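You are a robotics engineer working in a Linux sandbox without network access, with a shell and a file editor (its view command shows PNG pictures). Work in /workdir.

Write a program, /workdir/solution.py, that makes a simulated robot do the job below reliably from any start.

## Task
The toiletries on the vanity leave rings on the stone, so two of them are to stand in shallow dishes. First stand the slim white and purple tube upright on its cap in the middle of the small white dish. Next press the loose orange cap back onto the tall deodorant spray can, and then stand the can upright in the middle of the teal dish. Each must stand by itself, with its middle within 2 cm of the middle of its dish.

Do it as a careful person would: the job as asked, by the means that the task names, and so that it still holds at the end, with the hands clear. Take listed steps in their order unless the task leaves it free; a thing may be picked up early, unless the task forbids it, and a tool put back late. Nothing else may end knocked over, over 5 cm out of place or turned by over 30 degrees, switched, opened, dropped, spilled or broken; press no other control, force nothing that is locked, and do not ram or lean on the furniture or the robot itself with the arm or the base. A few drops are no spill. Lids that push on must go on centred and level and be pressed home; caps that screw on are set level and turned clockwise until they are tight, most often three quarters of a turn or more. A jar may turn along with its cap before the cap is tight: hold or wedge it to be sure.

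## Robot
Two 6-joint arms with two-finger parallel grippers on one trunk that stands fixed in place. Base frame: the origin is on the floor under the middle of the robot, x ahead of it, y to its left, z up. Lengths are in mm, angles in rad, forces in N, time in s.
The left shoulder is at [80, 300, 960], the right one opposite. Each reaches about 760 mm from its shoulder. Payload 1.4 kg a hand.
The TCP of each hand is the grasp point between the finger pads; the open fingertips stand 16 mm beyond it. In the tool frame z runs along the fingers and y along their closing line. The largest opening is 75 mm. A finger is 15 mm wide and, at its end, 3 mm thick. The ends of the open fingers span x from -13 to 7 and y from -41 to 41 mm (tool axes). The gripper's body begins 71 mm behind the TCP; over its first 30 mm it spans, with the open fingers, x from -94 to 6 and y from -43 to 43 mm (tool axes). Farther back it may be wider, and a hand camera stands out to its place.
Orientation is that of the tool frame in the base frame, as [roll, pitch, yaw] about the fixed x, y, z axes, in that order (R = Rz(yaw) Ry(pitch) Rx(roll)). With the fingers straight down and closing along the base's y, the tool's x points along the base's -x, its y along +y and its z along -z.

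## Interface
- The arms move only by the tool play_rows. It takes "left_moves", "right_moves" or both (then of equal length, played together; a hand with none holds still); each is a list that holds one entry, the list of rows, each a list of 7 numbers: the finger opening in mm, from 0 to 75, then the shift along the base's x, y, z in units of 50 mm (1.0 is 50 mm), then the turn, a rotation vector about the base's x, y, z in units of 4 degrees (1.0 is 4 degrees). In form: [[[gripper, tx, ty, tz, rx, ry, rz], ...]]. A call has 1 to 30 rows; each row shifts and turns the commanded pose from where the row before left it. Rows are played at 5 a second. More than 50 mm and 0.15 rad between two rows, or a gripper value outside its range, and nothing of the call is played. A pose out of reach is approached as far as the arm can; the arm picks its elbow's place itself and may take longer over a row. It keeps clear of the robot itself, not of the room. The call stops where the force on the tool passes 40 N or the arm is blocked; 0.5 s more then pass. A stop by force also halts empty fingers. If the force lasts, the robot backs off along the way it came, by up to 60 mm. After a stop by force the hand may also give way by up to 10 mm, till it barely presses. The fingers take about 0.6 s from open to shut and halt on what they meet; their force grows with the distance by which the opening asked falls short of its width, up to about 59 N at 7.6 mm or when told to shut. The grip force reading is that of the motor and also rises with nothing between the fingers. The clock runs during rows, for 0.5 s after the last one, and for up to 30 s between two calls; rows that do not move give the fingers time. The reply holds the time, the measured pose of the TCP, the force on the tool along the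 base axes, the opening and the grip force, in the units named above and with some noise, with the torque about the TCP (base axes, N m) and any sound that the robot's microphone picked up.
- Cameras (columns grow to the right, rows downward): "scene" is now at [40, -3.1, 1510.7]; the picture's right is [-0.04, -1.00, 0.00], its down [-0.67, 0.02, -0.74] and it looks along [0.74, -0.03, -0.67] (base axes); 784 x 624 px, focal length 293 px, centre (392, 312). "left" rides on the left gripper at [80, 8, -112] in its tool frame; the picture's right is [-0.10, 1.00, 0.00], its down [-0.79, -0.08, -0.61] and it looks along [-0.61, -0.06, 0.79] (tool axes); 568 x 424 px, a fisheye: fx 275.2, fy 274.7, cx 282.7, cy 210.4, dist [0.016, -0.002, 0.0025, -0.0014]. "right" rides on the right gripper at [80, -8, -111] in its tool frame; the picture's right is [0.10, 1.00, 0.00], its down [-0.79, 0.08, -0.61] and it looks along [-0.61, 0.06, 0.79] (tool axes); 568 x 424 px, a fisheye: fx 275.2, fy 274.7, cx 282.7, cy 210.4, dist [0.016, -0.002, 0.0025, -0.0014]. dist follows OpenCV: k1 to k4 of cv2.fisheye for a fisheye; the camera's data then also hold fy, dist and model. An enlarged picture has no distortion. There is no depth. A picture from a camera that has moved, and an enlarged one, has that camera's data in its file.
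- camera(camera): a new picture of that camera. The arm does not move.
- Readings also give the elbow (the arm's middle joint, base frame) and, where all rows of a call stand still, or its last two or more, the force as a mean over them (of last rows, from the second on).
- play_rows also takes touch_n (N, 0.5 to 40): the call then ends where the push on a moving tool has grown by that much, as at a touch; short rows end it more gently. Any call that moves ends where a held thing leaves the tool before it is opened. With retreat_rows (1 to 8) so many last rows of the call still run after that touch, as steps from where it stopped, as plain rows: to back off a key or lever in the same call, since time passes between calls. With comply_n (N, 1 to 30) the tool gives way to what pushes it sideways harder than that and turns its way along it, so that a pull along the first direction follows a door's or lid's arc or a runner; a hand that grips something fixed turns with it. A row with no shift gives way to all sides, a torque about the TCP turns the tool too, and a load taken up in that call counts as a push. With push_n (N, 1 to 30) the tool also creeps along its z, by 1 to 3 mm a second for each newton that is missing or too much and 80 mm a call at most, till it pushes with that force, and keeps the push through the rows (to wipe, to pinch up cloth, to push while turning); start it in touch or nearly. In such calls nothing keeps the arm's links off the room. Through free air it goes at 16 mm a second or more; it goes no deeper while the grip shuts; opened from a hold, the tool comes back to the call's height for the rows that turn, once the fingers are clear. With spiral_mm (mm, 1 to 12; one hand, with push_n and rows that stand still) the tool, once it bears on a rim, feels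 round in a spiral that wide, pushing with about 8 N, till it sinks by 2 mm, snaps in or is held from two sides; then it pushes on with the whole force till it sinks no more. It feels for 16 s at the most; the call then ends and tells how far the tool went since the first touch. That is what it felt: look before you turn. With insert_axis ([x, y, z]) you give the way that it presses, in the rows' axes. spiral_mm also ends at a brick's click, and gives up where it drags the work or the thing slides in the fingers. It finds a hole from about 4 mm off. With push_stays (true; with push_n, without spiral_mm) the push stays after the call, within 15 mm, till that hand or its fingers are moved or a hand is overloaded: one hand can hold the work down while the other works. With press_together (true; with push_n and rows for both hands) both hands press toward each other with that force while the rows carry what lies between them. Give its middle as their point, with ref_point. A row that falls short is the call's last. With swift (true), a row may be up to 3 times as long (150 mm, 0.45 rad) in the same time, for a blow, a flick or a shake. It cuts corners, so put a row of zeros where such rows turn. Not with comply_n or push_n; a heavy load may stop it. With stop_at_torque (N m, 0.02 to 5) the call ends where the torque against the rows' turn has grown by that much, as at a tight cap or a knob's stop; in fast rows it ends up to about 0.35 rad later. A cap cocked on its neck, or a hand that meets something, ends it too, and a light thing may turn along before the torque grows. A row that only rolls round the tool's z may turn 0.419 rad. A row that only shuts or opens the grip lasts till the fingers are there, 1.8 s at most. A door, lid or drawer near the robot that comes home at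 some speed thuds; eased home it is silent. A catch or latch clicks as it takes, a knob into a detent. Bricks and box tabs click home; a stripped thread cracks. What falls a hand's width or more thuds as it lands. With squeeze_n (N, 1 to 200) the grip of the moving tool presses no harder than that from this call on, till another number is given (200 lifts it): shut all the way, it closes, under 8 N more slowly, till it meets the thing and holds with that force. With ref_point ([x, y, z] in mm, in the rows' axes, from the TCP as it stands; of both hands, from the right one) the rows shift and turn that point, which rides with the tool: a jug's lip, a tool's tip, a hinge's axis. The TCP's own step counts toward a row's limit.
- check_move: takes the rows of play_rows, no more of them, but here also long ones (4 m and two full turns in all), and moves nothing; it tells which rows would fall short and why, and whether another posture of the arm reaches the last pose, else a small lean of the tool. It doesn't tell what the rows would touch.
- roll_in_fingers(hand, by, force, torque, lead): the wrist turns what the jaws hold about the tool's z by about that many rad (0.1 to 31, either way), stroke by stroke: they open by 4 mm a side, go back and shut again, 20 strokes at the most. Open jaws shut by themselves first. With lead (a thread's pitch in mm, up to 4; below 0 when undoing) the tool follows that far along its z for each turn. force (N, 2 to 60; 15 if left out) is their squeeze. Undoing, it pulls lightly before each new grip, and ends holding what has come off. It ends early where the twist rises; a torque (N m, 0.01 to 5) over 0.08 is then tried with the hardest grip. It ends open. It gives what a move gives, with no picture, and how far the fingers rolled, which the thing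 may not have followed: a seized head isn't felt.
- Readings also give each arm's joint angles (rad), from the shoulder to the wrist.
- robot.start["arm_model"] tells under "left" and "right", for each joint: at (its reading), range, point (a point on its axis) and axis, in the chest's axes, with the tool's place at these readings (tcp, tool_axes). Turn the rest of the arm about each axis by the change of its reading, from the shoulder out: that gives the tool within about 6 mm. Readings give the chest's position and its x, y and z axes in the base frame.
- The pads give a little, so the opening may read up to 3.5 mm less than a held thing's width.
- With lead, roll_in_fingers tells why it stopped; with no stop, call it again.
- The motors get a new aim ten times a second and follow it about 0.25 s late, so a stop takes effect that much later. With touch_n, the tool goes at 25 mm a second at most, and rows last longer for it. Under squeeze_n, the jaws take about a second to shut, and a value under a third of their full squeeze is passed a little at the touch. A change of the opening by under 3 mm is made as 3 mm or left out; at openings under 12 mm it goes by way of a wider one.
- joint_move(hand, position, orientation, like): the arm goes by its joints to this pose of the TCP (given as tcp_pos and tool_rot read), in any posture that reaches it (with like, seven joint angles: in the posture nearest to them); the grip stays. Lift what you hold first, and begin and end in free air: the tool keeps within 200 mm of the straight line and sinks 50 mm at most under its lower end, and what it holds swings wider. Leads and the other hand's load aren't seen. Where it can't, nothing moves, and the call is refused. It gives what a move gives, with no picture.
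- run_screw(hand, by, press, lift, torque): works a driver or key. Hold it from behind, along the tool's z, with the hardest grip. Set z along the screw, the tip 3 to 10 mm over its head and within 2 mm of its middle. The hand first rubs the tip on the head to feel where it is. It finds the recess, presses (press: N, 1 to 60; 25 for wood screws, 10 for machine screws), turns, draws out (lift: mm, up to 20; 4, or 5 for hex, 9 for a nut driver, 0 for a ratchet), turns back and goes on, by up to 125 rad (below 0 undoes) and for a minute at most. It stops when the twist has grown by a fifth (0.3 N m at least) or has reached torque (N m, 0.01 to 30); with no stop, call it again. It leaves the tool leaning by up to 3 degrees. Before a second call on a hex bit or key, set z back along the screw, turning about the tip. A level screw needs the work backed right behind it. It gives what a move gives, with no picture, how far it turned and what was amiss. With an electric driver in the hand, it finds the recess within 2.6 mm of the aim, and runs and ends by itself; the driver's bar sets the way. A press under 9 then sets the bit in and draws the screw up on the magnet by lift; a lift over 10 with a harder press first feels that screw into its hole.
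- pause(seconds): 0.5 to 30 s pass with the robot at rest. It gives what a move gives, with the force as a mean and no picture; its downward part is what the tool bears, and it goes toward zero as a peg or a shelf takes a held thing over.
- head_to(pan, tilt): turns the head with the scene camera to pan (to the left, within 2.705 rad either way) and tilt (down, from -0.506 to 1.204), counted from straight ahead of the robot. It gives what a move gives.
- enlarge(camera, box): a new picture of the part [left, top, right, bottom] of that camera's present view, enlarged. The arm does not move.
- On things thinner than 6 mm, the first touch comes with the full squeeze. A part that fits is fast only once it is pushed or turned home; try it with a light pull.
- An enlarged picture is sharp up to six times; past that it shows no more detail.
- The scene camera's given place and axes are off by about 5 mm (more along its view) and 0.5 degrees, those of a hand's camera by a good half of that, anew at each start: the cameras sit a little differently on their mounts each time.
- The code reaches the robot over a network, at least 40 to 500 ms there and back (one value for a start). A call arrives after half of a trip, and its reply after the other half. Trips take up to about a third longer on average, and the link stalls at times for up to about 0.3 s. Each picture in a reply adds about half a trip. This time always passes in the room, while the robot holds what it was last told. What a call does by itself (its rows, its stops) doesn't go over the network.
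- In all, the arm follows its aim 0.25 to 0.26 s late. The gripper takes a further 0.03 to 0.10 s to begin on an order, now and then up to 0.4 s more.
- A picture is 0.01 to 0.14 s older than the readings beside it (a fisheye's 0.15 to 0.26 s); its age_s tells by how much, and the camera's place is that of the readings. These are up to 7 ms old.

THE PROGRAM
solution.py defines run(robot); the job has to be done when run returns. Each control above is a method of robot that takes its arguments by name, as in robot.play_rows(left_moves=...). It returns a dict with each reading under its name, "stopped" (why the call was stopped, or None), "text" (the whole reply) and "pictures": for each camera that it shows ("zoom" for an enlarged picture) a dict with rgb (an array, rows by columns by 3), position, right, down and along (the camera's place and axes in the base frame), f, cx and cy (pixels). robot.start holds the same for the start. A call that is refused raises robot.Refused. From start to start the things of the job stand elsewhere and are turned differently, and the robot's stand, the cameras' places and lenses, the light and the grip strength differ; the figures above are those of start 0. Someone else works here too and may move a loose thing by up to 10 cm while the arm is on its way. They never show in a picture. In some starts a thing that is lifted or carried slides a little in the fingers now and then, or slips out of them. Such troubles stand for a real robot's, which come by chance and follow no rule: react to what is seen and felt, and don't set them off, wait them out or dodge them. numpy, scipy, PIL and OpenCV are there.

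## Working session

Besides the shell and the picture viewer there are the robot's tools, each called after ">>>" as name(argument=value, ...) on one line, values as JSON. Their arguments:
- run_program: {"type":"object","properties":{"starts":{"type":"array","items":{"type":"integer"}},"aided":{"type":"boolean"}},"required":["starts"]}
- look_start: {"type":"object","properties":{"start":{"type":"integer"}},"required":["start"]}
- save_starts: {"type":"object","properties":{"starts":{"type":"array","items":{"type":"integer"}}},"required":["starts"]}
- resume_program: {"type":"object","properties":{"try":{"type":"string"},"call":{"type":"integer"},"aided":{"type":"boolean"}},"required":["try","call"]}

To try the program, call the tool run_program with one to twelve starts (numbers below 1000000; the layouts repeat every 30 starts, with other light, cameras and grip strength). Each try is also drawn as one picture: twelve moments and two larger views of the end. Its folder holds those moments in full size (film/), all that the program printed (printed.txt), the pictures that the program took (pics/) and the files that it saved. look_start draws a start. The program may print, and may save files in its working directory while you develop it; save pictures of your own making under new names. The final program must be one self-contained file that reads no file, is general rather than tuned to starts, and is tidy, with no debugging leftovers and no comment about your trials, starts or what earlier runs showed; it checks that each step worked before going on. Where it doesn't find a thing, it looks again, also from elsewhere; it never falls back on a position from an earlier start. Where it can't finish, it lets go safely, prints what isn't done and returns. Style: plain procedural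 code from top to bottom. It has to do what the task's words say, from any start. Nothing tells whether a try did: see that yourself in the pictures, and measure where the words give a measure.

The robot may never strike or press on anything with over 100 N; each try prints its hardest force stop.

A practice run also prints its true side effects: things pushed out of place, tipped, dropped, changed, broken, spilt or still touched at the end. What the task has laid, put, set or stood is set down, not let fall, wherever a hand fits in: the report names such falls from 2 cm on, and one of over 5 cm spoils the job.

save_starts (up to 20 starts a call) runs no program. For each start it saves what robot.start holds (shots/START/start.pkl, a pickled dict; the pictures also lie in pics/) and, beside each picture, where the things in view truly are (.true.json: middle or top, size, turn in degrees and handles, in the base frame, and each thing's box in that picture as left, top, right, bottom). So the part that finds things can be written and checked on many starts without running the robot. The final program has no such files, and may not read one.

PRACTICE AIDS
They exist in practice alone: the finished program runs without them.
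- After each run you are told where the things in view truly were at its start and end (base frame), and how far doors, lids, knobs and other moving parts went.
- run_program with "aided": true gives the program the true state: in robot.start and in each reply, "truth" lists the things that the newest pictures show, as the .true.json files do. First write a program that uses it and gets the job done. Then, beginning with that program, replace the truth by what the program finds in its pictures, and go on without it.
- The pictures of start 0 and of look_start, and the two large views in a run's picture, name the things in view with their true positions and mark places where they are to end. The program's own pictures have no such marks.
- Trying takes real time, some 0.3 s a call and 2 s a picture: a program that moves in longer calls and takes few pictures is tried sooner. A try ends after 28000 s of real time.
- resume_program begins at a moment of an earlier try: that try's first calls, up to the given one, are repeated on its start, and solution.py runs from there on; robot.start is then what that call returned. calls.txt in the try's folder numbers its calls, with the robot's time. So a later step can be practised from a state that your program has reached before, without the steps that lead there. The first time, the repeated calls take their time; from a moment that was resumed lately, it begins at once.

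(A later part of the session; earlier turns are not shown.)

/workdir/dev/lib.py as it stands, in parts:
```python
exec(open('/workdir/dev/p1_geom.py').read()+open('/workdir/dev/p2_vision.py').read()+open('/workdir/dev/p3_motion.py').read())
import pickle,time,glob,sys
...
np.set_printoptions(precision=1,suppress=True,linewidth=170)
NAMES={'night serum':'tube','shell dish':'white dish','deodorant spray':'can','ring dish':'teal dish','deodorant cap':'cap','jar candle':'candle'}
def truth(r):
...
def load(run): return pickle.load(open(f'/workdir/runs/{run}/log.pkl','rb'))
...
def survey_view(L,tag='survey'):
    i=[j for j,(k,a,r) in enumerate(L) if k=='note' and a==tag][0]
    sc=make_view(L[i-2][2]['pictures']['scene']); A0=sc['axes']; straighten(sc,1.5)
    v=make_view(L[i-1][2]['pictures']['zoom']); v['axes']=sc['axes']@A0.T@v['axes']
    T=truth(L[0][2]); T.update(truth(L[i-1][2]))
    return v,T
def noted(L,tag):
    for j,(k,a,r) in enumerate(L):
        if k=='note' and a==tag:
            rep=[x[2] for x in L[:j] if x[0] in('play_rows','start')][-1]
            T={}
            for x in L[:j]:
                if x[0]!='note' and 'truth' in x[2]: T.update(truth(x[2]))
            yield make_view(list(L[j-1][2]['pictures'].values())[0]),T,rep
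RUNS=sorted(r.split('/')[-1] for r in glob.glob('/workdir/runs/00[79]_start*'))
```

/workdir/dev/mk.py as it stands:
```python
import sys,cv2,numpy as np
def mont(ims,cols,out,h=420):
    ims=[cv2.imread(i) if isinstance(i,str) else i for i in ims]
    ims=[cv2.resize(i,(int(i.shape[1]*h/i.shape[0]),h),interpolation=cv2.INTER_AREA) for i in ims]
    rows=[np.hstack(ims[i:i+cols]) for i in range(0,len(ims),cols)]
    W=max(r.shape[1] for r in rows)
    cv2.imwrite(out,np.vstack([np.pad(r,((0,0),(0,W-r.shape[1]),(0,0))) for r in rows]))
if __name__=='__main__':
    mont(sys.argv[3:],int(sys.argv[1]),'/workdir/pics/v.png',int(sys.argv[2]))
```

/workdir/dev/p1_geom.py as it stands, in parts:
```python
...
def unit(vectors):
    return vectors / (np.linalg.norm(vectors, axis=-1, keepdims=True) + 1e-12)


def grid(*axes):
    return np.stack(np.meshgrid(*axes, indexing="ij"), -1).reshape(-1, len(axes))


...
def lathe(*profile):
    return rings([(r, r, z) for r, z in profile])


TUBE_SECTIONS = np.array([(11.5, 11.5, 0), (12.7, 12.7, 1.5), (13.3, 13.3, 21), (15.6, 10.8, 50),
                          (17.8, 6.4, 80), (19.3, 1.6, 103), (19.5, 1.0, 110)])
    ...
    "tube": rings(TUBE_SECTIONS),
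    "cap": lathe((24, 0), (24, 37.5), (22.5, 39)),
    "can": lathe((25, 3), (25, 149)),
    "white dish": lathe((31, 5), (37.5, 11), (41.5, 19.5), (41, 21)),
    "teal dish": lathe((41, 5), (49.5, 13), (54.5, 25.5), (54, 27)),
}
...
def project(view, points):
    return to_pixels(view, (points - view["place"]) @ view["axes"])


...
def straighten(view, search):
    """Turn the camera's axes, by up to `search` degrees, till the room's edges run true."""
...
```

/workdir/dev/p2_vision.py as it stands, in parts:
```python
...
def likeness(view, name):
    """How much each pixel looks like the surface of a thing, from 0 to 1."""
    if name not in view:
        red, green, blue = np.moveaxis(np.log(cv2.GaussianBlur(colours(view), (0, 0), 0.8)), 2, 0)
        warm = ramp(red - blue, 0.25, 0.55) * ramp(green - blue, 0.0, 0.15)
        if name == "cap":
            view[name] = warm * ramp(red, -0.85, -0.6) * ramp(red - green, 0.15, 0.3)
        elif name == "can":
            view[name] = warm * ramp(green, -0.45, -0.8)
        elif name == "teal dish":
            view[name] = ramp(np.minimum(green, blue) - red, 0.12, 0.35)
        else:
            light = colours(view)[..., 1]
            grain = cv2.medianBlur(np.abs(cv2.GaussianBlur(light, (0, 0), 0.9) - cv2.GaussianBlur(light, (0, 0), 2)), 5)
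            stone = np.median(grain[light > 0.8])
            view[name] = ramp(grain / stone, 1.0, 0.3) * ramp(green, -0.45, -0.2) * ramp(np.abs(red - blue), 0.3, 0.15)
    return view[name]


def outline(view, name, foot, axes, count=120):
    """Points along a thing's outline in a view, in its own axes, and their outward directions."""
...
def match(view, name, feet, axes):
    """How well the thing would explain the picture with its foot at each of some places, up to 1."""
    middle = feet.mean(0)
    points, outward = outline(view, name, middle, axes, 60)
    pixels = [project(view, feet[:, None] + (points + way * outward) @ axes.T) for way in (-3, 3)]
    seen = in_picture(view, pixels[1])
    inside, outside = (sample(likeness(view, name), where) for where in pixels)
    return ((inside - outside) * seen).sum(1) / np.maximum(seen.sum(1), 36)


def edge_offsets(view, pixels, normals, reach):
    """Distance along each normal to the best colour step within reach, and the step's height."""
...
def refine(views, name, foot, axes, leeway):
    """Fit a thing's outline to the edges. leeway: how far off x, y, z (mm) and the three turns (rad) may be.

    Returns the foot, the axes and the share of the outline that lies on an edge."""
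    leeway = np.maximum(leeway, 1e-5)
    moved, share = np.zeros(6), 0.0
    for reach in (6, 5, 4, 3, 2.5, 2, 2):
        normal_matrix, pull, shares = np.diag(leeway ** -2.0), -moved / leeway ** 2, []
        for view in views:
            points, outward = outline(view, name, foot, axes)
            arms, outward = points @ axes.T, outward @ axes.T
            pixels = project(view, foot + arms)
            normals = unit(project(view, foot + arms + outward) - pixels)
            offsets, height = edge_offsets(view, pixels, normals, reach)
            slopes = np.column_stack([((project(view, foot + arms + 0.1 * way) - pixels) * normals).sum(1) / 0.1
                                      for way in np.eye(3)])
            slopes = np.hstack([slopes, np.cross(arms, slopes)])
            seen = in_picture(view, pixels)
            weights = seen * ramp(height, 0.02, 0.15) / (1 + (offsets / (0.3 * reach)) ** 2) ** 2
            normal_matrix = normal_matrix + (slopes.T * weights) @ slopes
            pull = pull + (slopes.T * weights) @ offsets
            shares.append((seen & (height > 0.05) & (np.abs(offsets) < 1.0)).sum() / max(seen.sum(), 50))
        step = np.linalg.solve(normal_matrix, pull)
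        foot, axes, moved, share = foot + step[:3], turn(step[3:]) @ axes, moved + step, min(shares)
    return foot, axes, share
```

View /workdir/pics/v.png

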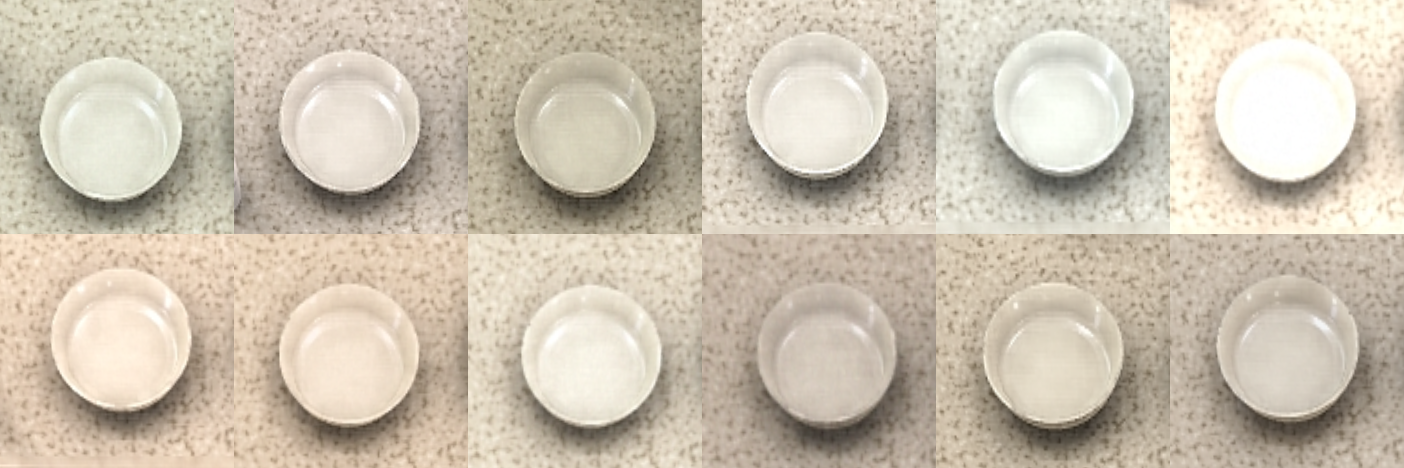

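```bash
cd /workdir/dev; python3 - <<'E'
s=open('p1_geom.py').read()
s=s.replace('''lathe((31, 5), (37.5, 11), (41.5, 19.5), (41, 21))''','''lathe((42, 20.5))''')
open('p1_geom.py','w').write(s)
s=open('p2_vision.py').read()
a=s.index('            light = colours'); b=s.index('    return view[name]')
s=s[:a]+'''            view[name] = 6 * np.maximum(np.minimum(red, blue), -0.6)
'''+s[b:]
s=s.replace('''for way in (-3, 3)]''','''for way in (-inset, 3)]''')
s=s.replace('''    middle = feet.mean(0)
''','''    middle, inset = feet.mean(0), 5.5 if name == "can" else 2.5
''')
s=s.replace("((inside - outside) * seen)","(np.clip(inside - outside, -1, 1) * seen)")
s=s.replace('''    for reach in (6, 5, 4, 3, 2.5, 2, 2):
''','''    for doubt in (4, 3, 2, 1.4, 1, 0.7, 0.7):
''')
s=s.replace('''            offsets, height =''','''            scale = view["f"] / np.linalg.norm(foot + arms.mean(0) - view["place"])
            reach = max(2.0, round(2 * doubt * scale) / 2)
            offsets, height =''')
s=s.replace("(np.abs(offsets) < 1.0)","(np.abs(offsets) < max(1.0, 0.6 * scale))")
open('p2_vision.py','w').write(s)
E
cat > t9.py <<'E'
from lib import *
from scipy.optimize import minimize
np.set_printoptions(precision=2)
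V=[survey_view(load(r)) for r in RUNS]
I=np.eye(3)
fits={}
for n in ('cap','can','white dish','teal dish'):
    out=[]
    for v,T in V:
        feet=T[n]['foot']+grid(np.arange(-20,21,2),np.arange(-20,21,2),[0]); m=match(v,n,feet,I)
        f,R,sh=refine([v],n,feet[m.argmax()],I,np.array([9,9,0,0,0,0]))
        out.append([*(f-T[n]['foot'])[:2],m.max(),sh])
    fits[n]=np.array(out)
for n in fits: print(n,'rel teal mean',(fits[n]-fits['teal dish'])[:,:2].mean(0),'sd',(fits[n]-fits['teal dish'])[:,:2].std(0),'match min',fits[n][:,2].min().round(2),'share',fits[n][:,3].min().round(2),fits[n][:,3].mean().round(2))
print(fits['teal dish'][:,:2].T)
# mean signed offsets around the outline, mm
for n in fits:
    O=[]
    for (v,T),d in zip(V,fits[n]):
        f=T[n]['foot']+[*d[:2],0]; p,o=outline(v,n,f,I); px=project(v,f+p); N=project(v,f+p+o)-px
        off,h=edge_offsets(v,px,unit(N),3); off=off/np.linalg.norm(N,axis=1)
        a=(np.degrees(np.arctan2(N[:,1],N[:,0]))+22.5)%360//45
        O.append([np.median(off[a==k]) if (a==k).any() else np.nan for k in range(8)])
    print(n,'right,down..',np.nanmean(O,0))
E
python3 t9.py
```

```text
cap rel teal mean [1.94 2.  ] sd [1.44 1.74] match min 0.6 share 0.5 0.68
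can rel teal mean [ 1.5  -0.57] sd [1.13 0.77] match min 0.46 share 0.67 0.89
white dish rel teal mean [-0.19  0.82] sd [0.33 0.8 ] match min 0.82 share 0.86 0.96
teal dish rel teal mean [0. 0.] sd [0. 0.] match min 0.93 share 0.82 0.93
[[-6.24 -1.37 -2.67  8.96 10.21  5.48  8.18 -1.57 -2.49 -0.59 -0.18  3.87 -1.74  3.29 -4.78]
 [ 1.84  0.09 -1.65 -0.15 -7.69  0.51 -2.55  1.55 -3.15 -4.48 -0.43 -1.77 -1.67 -1.93  4.21]]
cap right,down.. [0.34 0.96 1.17 0.86 0.98 0.72 0.53 0.43]
can right,down.. [-0.08 -0.82 -0.81 -0.71 -0.34 -0.12 -0.44 -0.21]
white dish right,down.. [0.3  0.35 0.43 0.26 0.18 0.36 0.39 0.18]
teal dish right,down.. [ 0.67  0.61 -0.03 -0.07  0.72  0.38 -0.02  0.17]
```

```bash
cd /workdir/dev; python3 - <<'E'
s=open('p1_geom.py').read()
s=s.replace('lathe((24, 0), (24, 37.5), (22.5, 39))','lathe((24.6, 0), (24.6, 38.7), (23.3, 40))').replace('lathe((25, 3), (25, 149))','lathe((24.9, 4.3), (24.9, 148.7))').replace('(54.5, 25.5), (54, 27)','(55, 25.5), (54.5, 27)').replace('lathe((41, 5), (49.5, 13)','lathe((40, 6), (49, 14)')
open('p1_geom.py','w').write(s)
E
cat > t10.py <<'E'
from lib import *
np.set_printoptions(precision=1)
I=np.eye(3)
ims=[];tex=[]
sec=TUBE_SECTIONS
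for run in RUNS:
    L=load(run); A0=None
    v0,T,rep=next(noted(L,'far tube')); A=v0['axes']; straighten(v0,9); fix=A.T@v0['axes']
    # camera offset from landmarks
    offs=[]
    for n in ('cap','can','teal dish','white dish'):
        feet=T[n]['foot']+grid(*[np.arange(-15,16,3)]*3); m=match(v0,n,feet,I)
        f,R,sh=refine([v0],n,feet[m.argmax()],I,np.array([9,9,9,0,0,0]))
        offs.append(f"{n[:3]} {f-T[n]['foot']} {m.max():.2f} {sh:.2f}")
    print(run[4:],*offs)
    v,T,rep=next(noted(L,'at tube'))
    ims.append(v['rgb'][330:80:-1,365:195:-1,::-1])
mont(ims,8,'../pics/v.png',250)
E
python3 t10.py
```

```text
start1 cap [ 2.3 -1.1  0.2] 1.00 1.00 can [ 3.6 -4.9  2. ] 0.90 0.97 tea [ 2.3 -3.   0.4] 0.83 0.88 whi [0.4 0.  2.7] 0.87 0.97
start2 cap [ 3.2 -1.1  1. ] 0.96 1.00 can [ 8.  -9.4  2.1] 0.61 0.75 tea [ 2.  -3.4  2.3] 0.75 0.88 whi [-1.7  1.7  5.3] 0.76 0.88
start9 cap [13.4 -4.9 -7.7] 0.44 0.65 can [ 5.9 -5.1 -2.5] 0.87 0.91 tea [ 5.9 -7.2 -4.6] 0.70 0.88 whi [-0.8  1.3  0.2] 0.94 0.97
start63 cap [ 7.8 -7.8 11.8] 0.78 0.96 can [15.6 -6.9 14.2] 0.37 0.53 tea [ 16.6 -14.6  14.9] 0.23 0.18 whi [11.2 -7.  17.4] 0.45 0.58
start64 cap [ 0.4 -6.2  0.9] 0.92 1.00 can [  1.9 -11.4   1.7] 0.77 1.00 tea [-0.8 -7.9  0.8] 0.71 0.89 whi [-3.6 -3.7  4.4] 0.86 0.93
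start65 cap [ 4.5 -0.  -3.1] 0.88 1.00 can [13.  -3.8 -3.4] 0.79 0.93 tea [ 15.2 -13.5  -9.9] 0.83 0.62 whi [ 8.9 -0.8 -3.5] 0.91 0.98
start66 cap [10.4 -2.2 -0.5] 0.96 1.00 can [ 17.8 -12.2   0.6] 0.63 0.70 tea [11.6 -6.7 -1.2] 0.75 0.89 whi [ 6.4 -1.5  2.5] 0.81 0.97
start67 cap [ 8.9 -2.   1.9] 0.99 1.00 can [ 11.4 -15.1   4.3] 0.72 0.88 tea [ 8.5 -8.5  1.4] 0.70 0.90 whi [1.5 1.5 6.5] 0.78 0.85
start68 cap [10.4  8.6 -6.5] 0.50 0.58 can [17.7  9.7 -2.3] 0.80 0.94 tea [16.3  7.2 -2.2] 0.65 0.87 whi [10.7  9.7  1.7] 0.65 0.98
start70 cap [  9.1 -12.1  -4.8] 0.39 0.60 can [ -4.3 -11.1  -3.1] 0.61 0.94 tea [  0.7 -15.3  -2.6] 0.65 0.84 whi [-6.1 -5.6  2.8] 0.72 0.88
start71 cap [11.4  1.  -4.6] 0.97 1.00 can [ 9.1 -2.  -3. ] 0.78 0.95 tea [ 9.7 -5.8 -6.2] 0.76 0.84 whi [ 3.1  2.6 -0. ] 0.79 0.93
start72 cap [13.2  4.8 -5. ] 0.50 0.73 can [ 15.9 -11.7  -1.4] 0.79 0.97 tea [ 8.6 -0.1 -3.3] 0.78 0.84 whi [3.2 7.7 1.9] 0.74 0.81
start73 cap [10.9  3.3  0.1] 0.42 0.52 can [10.3  0.   0.7] 0.89 0.93 tea [10.   1.8 -1.3] 0.90 0.75 whi [12.2  0.6 -2.5] 0.63 0.98
start74 cap [13.4 -2.2 -4.7] 0.93 1.00 can [ 17.  -10.   -3.6] 0.78 0.80 tea [11.3 -4.6 -3.7] 0.72 0.88 whi [ 7.9 -0.3 -0.8] 0.74 0.93
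start75 cap [ 6.1  0.  -8.1] 0.94 1.00 can [ 5.4 -3.8 -7.3] 0.71 0.92 tea [ 3.7 -1.6 -7.9] 0.77 0.94 whi [ 3.4  0.7 -5.8] 0.85 1.00
```

View /workdir/pics/v.png

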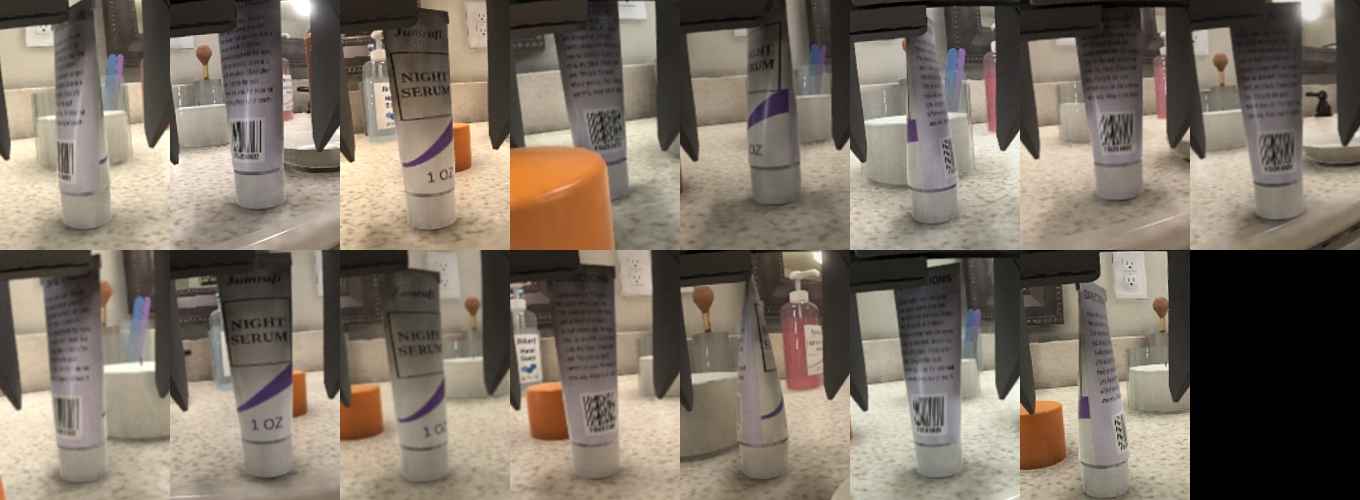

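```bash
cd /workdir; ls; ls dev runs; cat dev/p1_geom.py
```

```text
dev
mont.py
pics
runs
shots
solution.py
start0
tab.py
dev:
base.py
cam.py
dbg.py
e1.py
e2.py
e3.py
e4.py
e5.py
ecommon.py
kin.py
lib.py
mk.py
p1_geom.py
p2_vision.py
p3_motion.py
show.py
t1.py
t10.py
t2.py
t3.py
t4.py
t5.py
t6.py
t7.py
t8.py
t9.py

runs:
002_start1
004_start0
005_start0
005_start3
005_start5
006_start0
007_start1
007_start2
007_start9
008_start5
009_start63
009_start64
009_start65
009_start66
009_start67
009_start68
009_start70
009_start71
009_start72
009_start73
009_start74
009_start75
import cv2
import numpy as np
from scipy.spatial.transform import Rotation

UP = np.array([0.0, 0.0, 1.0])
COUNTER = 895.0


def turn(vector):
    """Rotation matrix of a rotation vector."""
    return Rotation.from_rotvec(vector).as_matrix()


def turn_between(start, end):
    """Rotation vector (base axes) that takes one orientation to another."""
    return Rotation.from_matrix(end @ start.T).as_rotvec()


def unit(vectors):
    return vectors / (np.linalg.norm(vectors, axis=-1, keepdims=True) + 1e-12)


def grid(*axes):
    return np.stack(np.meshgrid(*axes, indexing="ij"), -1).reshape(-1, len(axes))


def tool_axes(pitch, yaw):
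    """Tool frame with level jaws, the fingers pitched down and yawed (degrees)."""
    pitch, yaw = np.radians([pitch, yaw])
    along = np.array([np.cos(pitch) * np.cos(yaw), np.cos(pitch) * np.sin(yaw), -np.sin(pitch)])
    across = np.array([-np.sin(yaw), np.cos(yaw), 0.0])
    return np.column_stack([np.cross(across, along), across, along])


def rings(sections):
    """Points on a stack of ellipses, each given as (half width, half depth, height)."""
    angle = np.linspace(0, 2 * np.pi, 48, endpoint=False)
    return np.concatenate([np.column_stack([a * np.cos(angle), b * np.sin(angle), 0 * angle + z])
                           for a, b, z in sections])


def lathe(*profile):
    return rings([(r, r, z) for r, z in profile])


TUBE_SECTIONS = np.array([(11.5, 11.5, 0), (12.7, 12.7, 1.5), (13.3, 13.3, 21), (15.6, 10.8, 50),
                          (17.8, 6.4, 80), (19.3, 1.6, 103), (19.5, 1.0, 110)])
SHAPES = {
    "tube": rings(TUBE_SECTIONS),
    "cap": lathe((24.6, 0), (24.6, 38.7), (23.3, 40)),
    "can": lathe((24.9, 4.3), (24.9, 148.7)),
    "white dish": lathe((42, 20.5)),
    "teal dish": lathe((40, 6), (49, 14), (55, 25.5), (54.5, 27)),
}


# ---------------------------------------------------------------- cameras

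def make_view(picture):
    """A picture with its camera's pose as a place and a matrix of axes."""
    u, _, v = np.linalg.svd(np.column_stack([picture["right"], picture["down"], picture["along"]]))
    return dict(picture, place=np.array(picture["position"], float), axes=u @ v)


def to_pixels(view, rays):
    """Pixels of directions given in the camera's own axes."""
    if "dist" in view:
        radius = np.hypot(rays[..., 0], rays[..., 1]) + 1e-9
        angle = np.arctan2(radius, rays[..., 2])
        scale = angle * np.polyval([*view["dist"][::-1], 1], np.minimum(angle, 1.3) ** 2) / radius
    else:
        scale = 1 / np.maximum(rays[..., 2], 1e-3)
    return np.stack([view["cx"] + view["f"] * scale * rays[..., 0],
                     view["cy"] + view.get("fy", view["f"]) * scale * rays[..., 1]], -1)


def project(view, points):
    return to_pixels(view, (points - view["place"]) @ view["axes"])


def in_picture(view, pixels):
    height, width = view["rgb"].shape[:2]
    inside = ((pixels > 3) & (pixels < [width - 4, height - 4])).all(-1)
    if "dist" in view:
        inside &= np.linalg.norm(pixels - [view["cx"], view["cy"]], axis=-1) < 1.05 * view["f"]
    return inside


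def sample(image, pixels):
    """Image values at an array of sub-pixel places."""
    flat = pixels.reshape(-1, 2).astype(np.float32)
    padded = np.pad(flat, ((0, -len(flat) % 1024), (0, 0))).reshape(-1, 1024, 2)
    values = cv2.remap(image, padded, None, cv2.INTER_LINEAR, borderMode=cv2.BORDER_REPLICATE)
    return values.reshape(-1, *image.shape[2:])[:len(flat)].reshape(pixels.shape[:-1] + image.shape[2:])


def straight_edges(view):
    """End directions (camera axes) of the straight edges in a picture."""
    grey = cv2.cvtColor(view["rgb"], cv2.COLOR_RGB2GRAY)
    found = []
    for pan in (-0.5, 0.5):
        facing, focal, centre = turn([0, pan, 0]), max(300.0, view["f"]), np.array([200, 290])
        columns, rows = np.meshgrid(np.arange(-200, 200), np.arange(-290, 290))
        flat = sample(grey, to_pixels(view, np.stack([columns, rows, 0 * rows + focal], -1) @ facing.T))
        lines = cv2.createLineSegmentDetector().detect(flat)[0]
        if lines is not None:
            ends = np.insert(lines.reshape(-1, 2, 2) - centre, 2, focal, axis=2) @ facing.T
            found.append(unit(ends[in_picture(view, to_pixels(view, ends)).all(1)]))
    return np.concatenate(found) if found else np.zeros((0, 2, 3))


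def straighten(view, search):
    """Turn the camera's axes, by up to `search` degrees, till the room's edges run true."""
    ends = straight_edges(view)
    if "dist" in view:
        right, down = np.moveaxis(to_pixels(view, ends.mean(1)) - [view["cx"], view["cy"]], 1, 0) / view["f"]
        on_gripper = (down > -0.2) & (np.abs(right) < np.minimum(0.75, 0.52 + down))
        ends = ends[~on_gripper]
    normals = np.cross(ends[:, 0], ends[:, 1])
    lengths = np.linalg.norm(normals, axis=1)
    normals, lengths = unit(normals[lengths > 0.05]), lengths[lengths > 0.05]
    if len(normals) < 15:
        return False
    steps = np.radians(np.linspace(-search, search, 2 * int(search / 1.2) + 1))
    trials = turn(grid(steps, steps, steps)) @ view["axes"]
    misses = np.abs(trials @ normals.T).min(1)
    axes = trials[(np.exp(-0.5 * (misses / 0.02) ** 2) @ np.minimum(lengths, 0.3)).argmax()]
    for spread in (0.02, 0.012, 0.008, 0.006, 0.006, 0.006):
        seen = normals @ axes.T
        nearest = np.eye(3)[np.abs(seen).argmin(1)]
        miss, slope = (seen * nearest).sum(1), np.cross(seen, nearest)
        sigma = spread * np.maximum(1, 0.15 / lengths)
        weighted = slope.T * np.exp(-0.5 * (miss / sigma / 1.5) ** 2) / sigma ** 2
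        information = weighted @ slope + 50 * np.eye(3)
        axes = turn(-np.linalg.solve(information, weighted @ miss)) @ axes
    if np.linalg.eigvalsh(information)[0] < np.radians(0.6) ** -2:
        return False
    view["axes"] = axes
    return True
```

```bash
cd /workdir/dev; cat p2_vision.py p3_motion.py
```

```text
# ---------------------------------------------------------------- finding things

def colours(view):
    """The picture in units of the stone's colour, so that light and colour cast drop out."""
    if "colours" not in view:
        rgb = view["rgb"].astype(np.float32) + 4
        pixels = project(view, grid(np.arange(400, 800, 15), np.arange(-400, 400, 15), [COUNTER]))
        stone = sample(rgb, pixels[in_picture(view, pixels)]) if in_picture(view, pixels).sum() > 100 else rgb[::8, ::8]
        stone = stone.reshape(-1, 3)
        stone = stone[stone[:, 1] >= np.percentile(stone[:, 1], 50)]
        view["colours"] = rgb / np.median(stone, 0).astype(np.float32)
    return view["colours"]


def ramp(value, low, high):
    return np.clip((value - low) / (high - low), 0, 1)


def likeness(view, name):
    """How much each pixel looks like the surface of a thing, from 0 to 1."""
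    if name not in view:
        red, green, blue = np.moveaxis(np.log(cv2.GaussianBlur(colours(view), (0, 0), 0.8)), 2, 0)
        warm = ramp(red - blue, 0.25, 0.55) * ramp(green - blue, 0.0, 0.15)
        if name == "cap":
            view[name] = warm * ramp(red, -0.85, -0.6) * ramp(red - green, 0.15, 0.3)
        elif name == "can":
            view[name] = warm * ramp(green, -0.45, -0.8)
        elif name == "teal dish":
            view[name] = ramp(np.minimum(green, blue) - red, 0.12, 0.35)
        else:
            view[name] = 6 * np.maximum(np.minimum(red, blue), -0.6)
    return view[name]


def outline(view, name, foot, axes, count=120):
    """Points along a thing's outline in a view, in its own axes, and their outward directions."""
    eye, shape = (view["place"] - foot) @ axes, SHAPES[name]
    ahead = unit(shape.mean(0) - eye)
    across = unit(np.cross(ahead, [0.01, 0.02, 1]))
    plane = np.column_stack([across, np.cross(ahead, across)])
    if name == "can":
        radius, half = shape[0, 0], np.arccos(min(0.9, shape[0, 0] / np.hypot(*eye[:2])))
        arc = np.arctan2(eye[1], eye[0]) + np.linspace(-half, half, 20)
        loop = np.concatenate([np.column_stack([radius * np.cos(a), radius * np.sin(a), 0 * a + z])
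                               for a, z in ((arc, shape[0, 2]), (arc[::-1], shape[-1, 2]))])
    else:
        flat = (shape - eye) @ plane / ((shape - eye) @ ahead)[:, None]
        loop = shape[cv2.convexHull((1000 * flat).astype(np.float32), returnPoints=False)[:, 0]]
    loop = np.vstack([loop, loop[:1]])
    flat = (loop - eye) @ plane / ((loop - eye) @ ahead)[:, None]
    sides = np.diff(flat, axis=0)
    run_up = np.concatenate([[0], np.cumsum(np.linalg.norm(sides, axis=1))])
    stations = (np.arange(count) + 0.5) * run_up[-1] / count
    points = np.column_stack([np.interp(stations, run_up, loop[:, k]) for k in range(3)])
    sides = unit(sides[np.searchsorted(run_up, stations) - 1])
    sense = np.sign((flat[:-1, 0] * flat[1:, 1] - flat[:-1, 1] * flat[1:, 0]).sum())
    return points, sense * np.column_stack([sides[:, 1], -sides[:, 0]]) @ plane.T


def match(view, name, feet, axes):
    """How well the thing would explain the picture with its foot at each of some places, up to 1."""
    middle, inset = feet.mean(0), 5.5 if name == "can" else 2.5
    points, outward = outline(view, name, middle, axes, 60)
    pixels = [project(view, feet[:, None] + (points + way * outward) @ axes.T) for way in (-inset, 3)]
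    seen = in_picture(view, pixels[1])
    inside, outside = (sample(likeness(view, name), where) for where in pixels)
    return (np.clip(inside - outside, -1, 1) * seen).sum(1) / np.maximum(seen.sum(1), 36)


def edge_offsets(view, pixels, normals, reach):
    """Distance along each normal to the best colour step within reach, and the step's height."""
    steps = np.arange(-reach - 1.5, reach + 1.6, 0.5)
    tangents = normals[:, ::-1] * [1, -1]
    strips = (pixels[:, None, None] + steps[None, :, None, None] * normals[:, None, None]
              + np.arange(-2, 3)[None, None, :, None] * tangents[:, None, None])
    profile = sample(colours(view), strips).mean(2)
    profile = profile + 2 * (profile - profile.mean(2, keepdims=True))
    change = np.linalg.norm(profile[:, 4:] + profile[:, 3:-1] - profile[:, 1:-3] - profile[:, :-4], axis=2) / 2
    steps = steps[3:-3]
    peaks = (change[:, 1:-1] >= change[:, :-2]) & (change[:, 1:-1] > change[:, 2:])
    best = (np.sqrt(change[:, 1:-1]) * peaks * np.exp(-0.7 * (steps / reach) ** 2)).argmax(1)
    before, at, after = (change[np.arange(len(best)), best + k] for k in range(3))
    offsets = steps[best] + 0.25 * np.clip((before - after) / (before - 2 * at + after - 1e-9), -1, 1)
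    return offsets, at * peaks.any(1)


def refine(views, name, foot, axes, leeway):
    """Fit a thing's outline to the edges. leeway: how far off x, y, z (mm) and the three turns (rad) may be.

    Returns the foot, the axes and the share of the outline that lies on an edge."""
    leeway = np.maximum(leeway, 1e-5)
    moved, share = np.zeros(6), 0.0
    for doubt in (4, 3, 2, 1.4, 1, 0.7, 0.7):
        normal_matrix, pull, shares = np.diag(leeway ** -2.0), -moved / leeway ** 2, []
        for view in views:
            points, outward = outline(view, name, foot, axes)
            arms, outward = points @ axes.T, outward @ axes.T
            pixels = project(view, foot + arms)
            normals = unit(project(view, foot + arms + outward) - pixels)
            scale = view["f"] / np.linalg.norm(foot + arms.mean(0) - view["place"])
            reach = max(2.0, round(2 * doubt * scale) / 2)
            offsets, height = edge_offsets(view, pixels, normals, reach)
            slopes = np.column_stack([((project(view, foot + arms + 0.1 * way) - pixels) * normals).sum(1) / 0.1
                                      for way in np.eye(3)])
            slopes = np.hstack([slopes, np.cross(arms, slopes)])
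            seen = in_picture(view, pixels)
            weights = seen * ramp(height, 0.02, 0.15) / (1 + (offsets / (0.3 * reach)) ** 2) ** 2
            normal_matrix = normal_matrix + (slopes.T * weights) @ slopes
            pull = pull + (slopes.T * weights) @ offsets
            shares.append((seen & (height > 0.05) & (np.abs(offsets) < max(1.0, 0.6 * scale))).sum() / max(seen.sum(), 50))
        step = np.linalg.solve(normal_matrix, pull)
        foot, axes, moved, share = foot + step[:3], turn(step[3:]) @ axes, moved + step, min(shares)
    return foot, axes, share


# ---------------------------------------------------------------- arms

def read_pose(world, side):
    """The tool's pose as the motors report it."""
    reply = world["reply"]
    return np.array(reply[side + "_tcp_pos"]), Rotation.from_euler("xyz", reply[side + "_tool_rot"]).as_matrix()


def true_pose(world, side):
    """The tool's pose, corrected by what its camera last saw."""
    place, axes = read_pose(world, side)
    return place + world[side]["shift"], axes @ world[side]["twist"]


def play(world, side, aims, step=20.0, rest=2, **options):
    """Lead the commanded pose through some aims; returns why it was stopped, if it was."""
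    hand, rows = world[side], []
    for place, axes in aims:
        shift, spin = place - hand["aim"][0], turn_between(hand["aim"][1], axes)
        count = int(max(1, np.ceil(np.linalg.norm(shift) / step), np.ceil(np.linalg.norm(spin) * 300 / step)))
        rows += [[hand["opening"], *(shift / count / 50), *(np.degrees(spin) / count / 4)]] * count
        hand["aim"] = place, axes
    rows += [[hand["opening"], 0, 0, 0, 0, 0, 0]] * rest
    for first in range(0, len(rows), 30):
        moves = [[[float(value) for value in row] for row in rows[first:first + 30]]]
        world["reply"] = world["robot"].play_rows(**{side + "_moves": moves}, **options)
        if world["reply"]["stopped"]:
            hand["aim"] = read_pose(world, side)
            return world["reply"]["stopped"]
    return None


def move(world, side, poses, step=20.0):
    """Move the tool through true poses."""
    hand = world[side]
    return play(world, side, [(np.array(place) - hand["shift"], axes @ hand["twist"].T) for place, axes in poses], step)


def settle(world, side, place, axes, within=1.5, tries=4):
    """Nudge the command till the soft joints have really brought the tool to a pose."""
    hand = world[side]
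    for _ in range(tries):
        now, now_axes = true_pose(world, side)
        shift, spin = place - now, turn_between(now_axes, axes)
        if np.linalg.norm(shift) < within and np.linalg.norm(spin) < 0.012 * within:
            break
        if play(world, side, [(hand["aim"][0] + 0.9 * shift, turn(0.7 * spin) @ hand["aim"][1])], 10.0):
            break


def set_opening(world, side, opening, **options):
    world[side]["opening"] = opening
    play(world, side, [], rest=5, **options)
    return world["reply"][side + "_finger_gap"]
```

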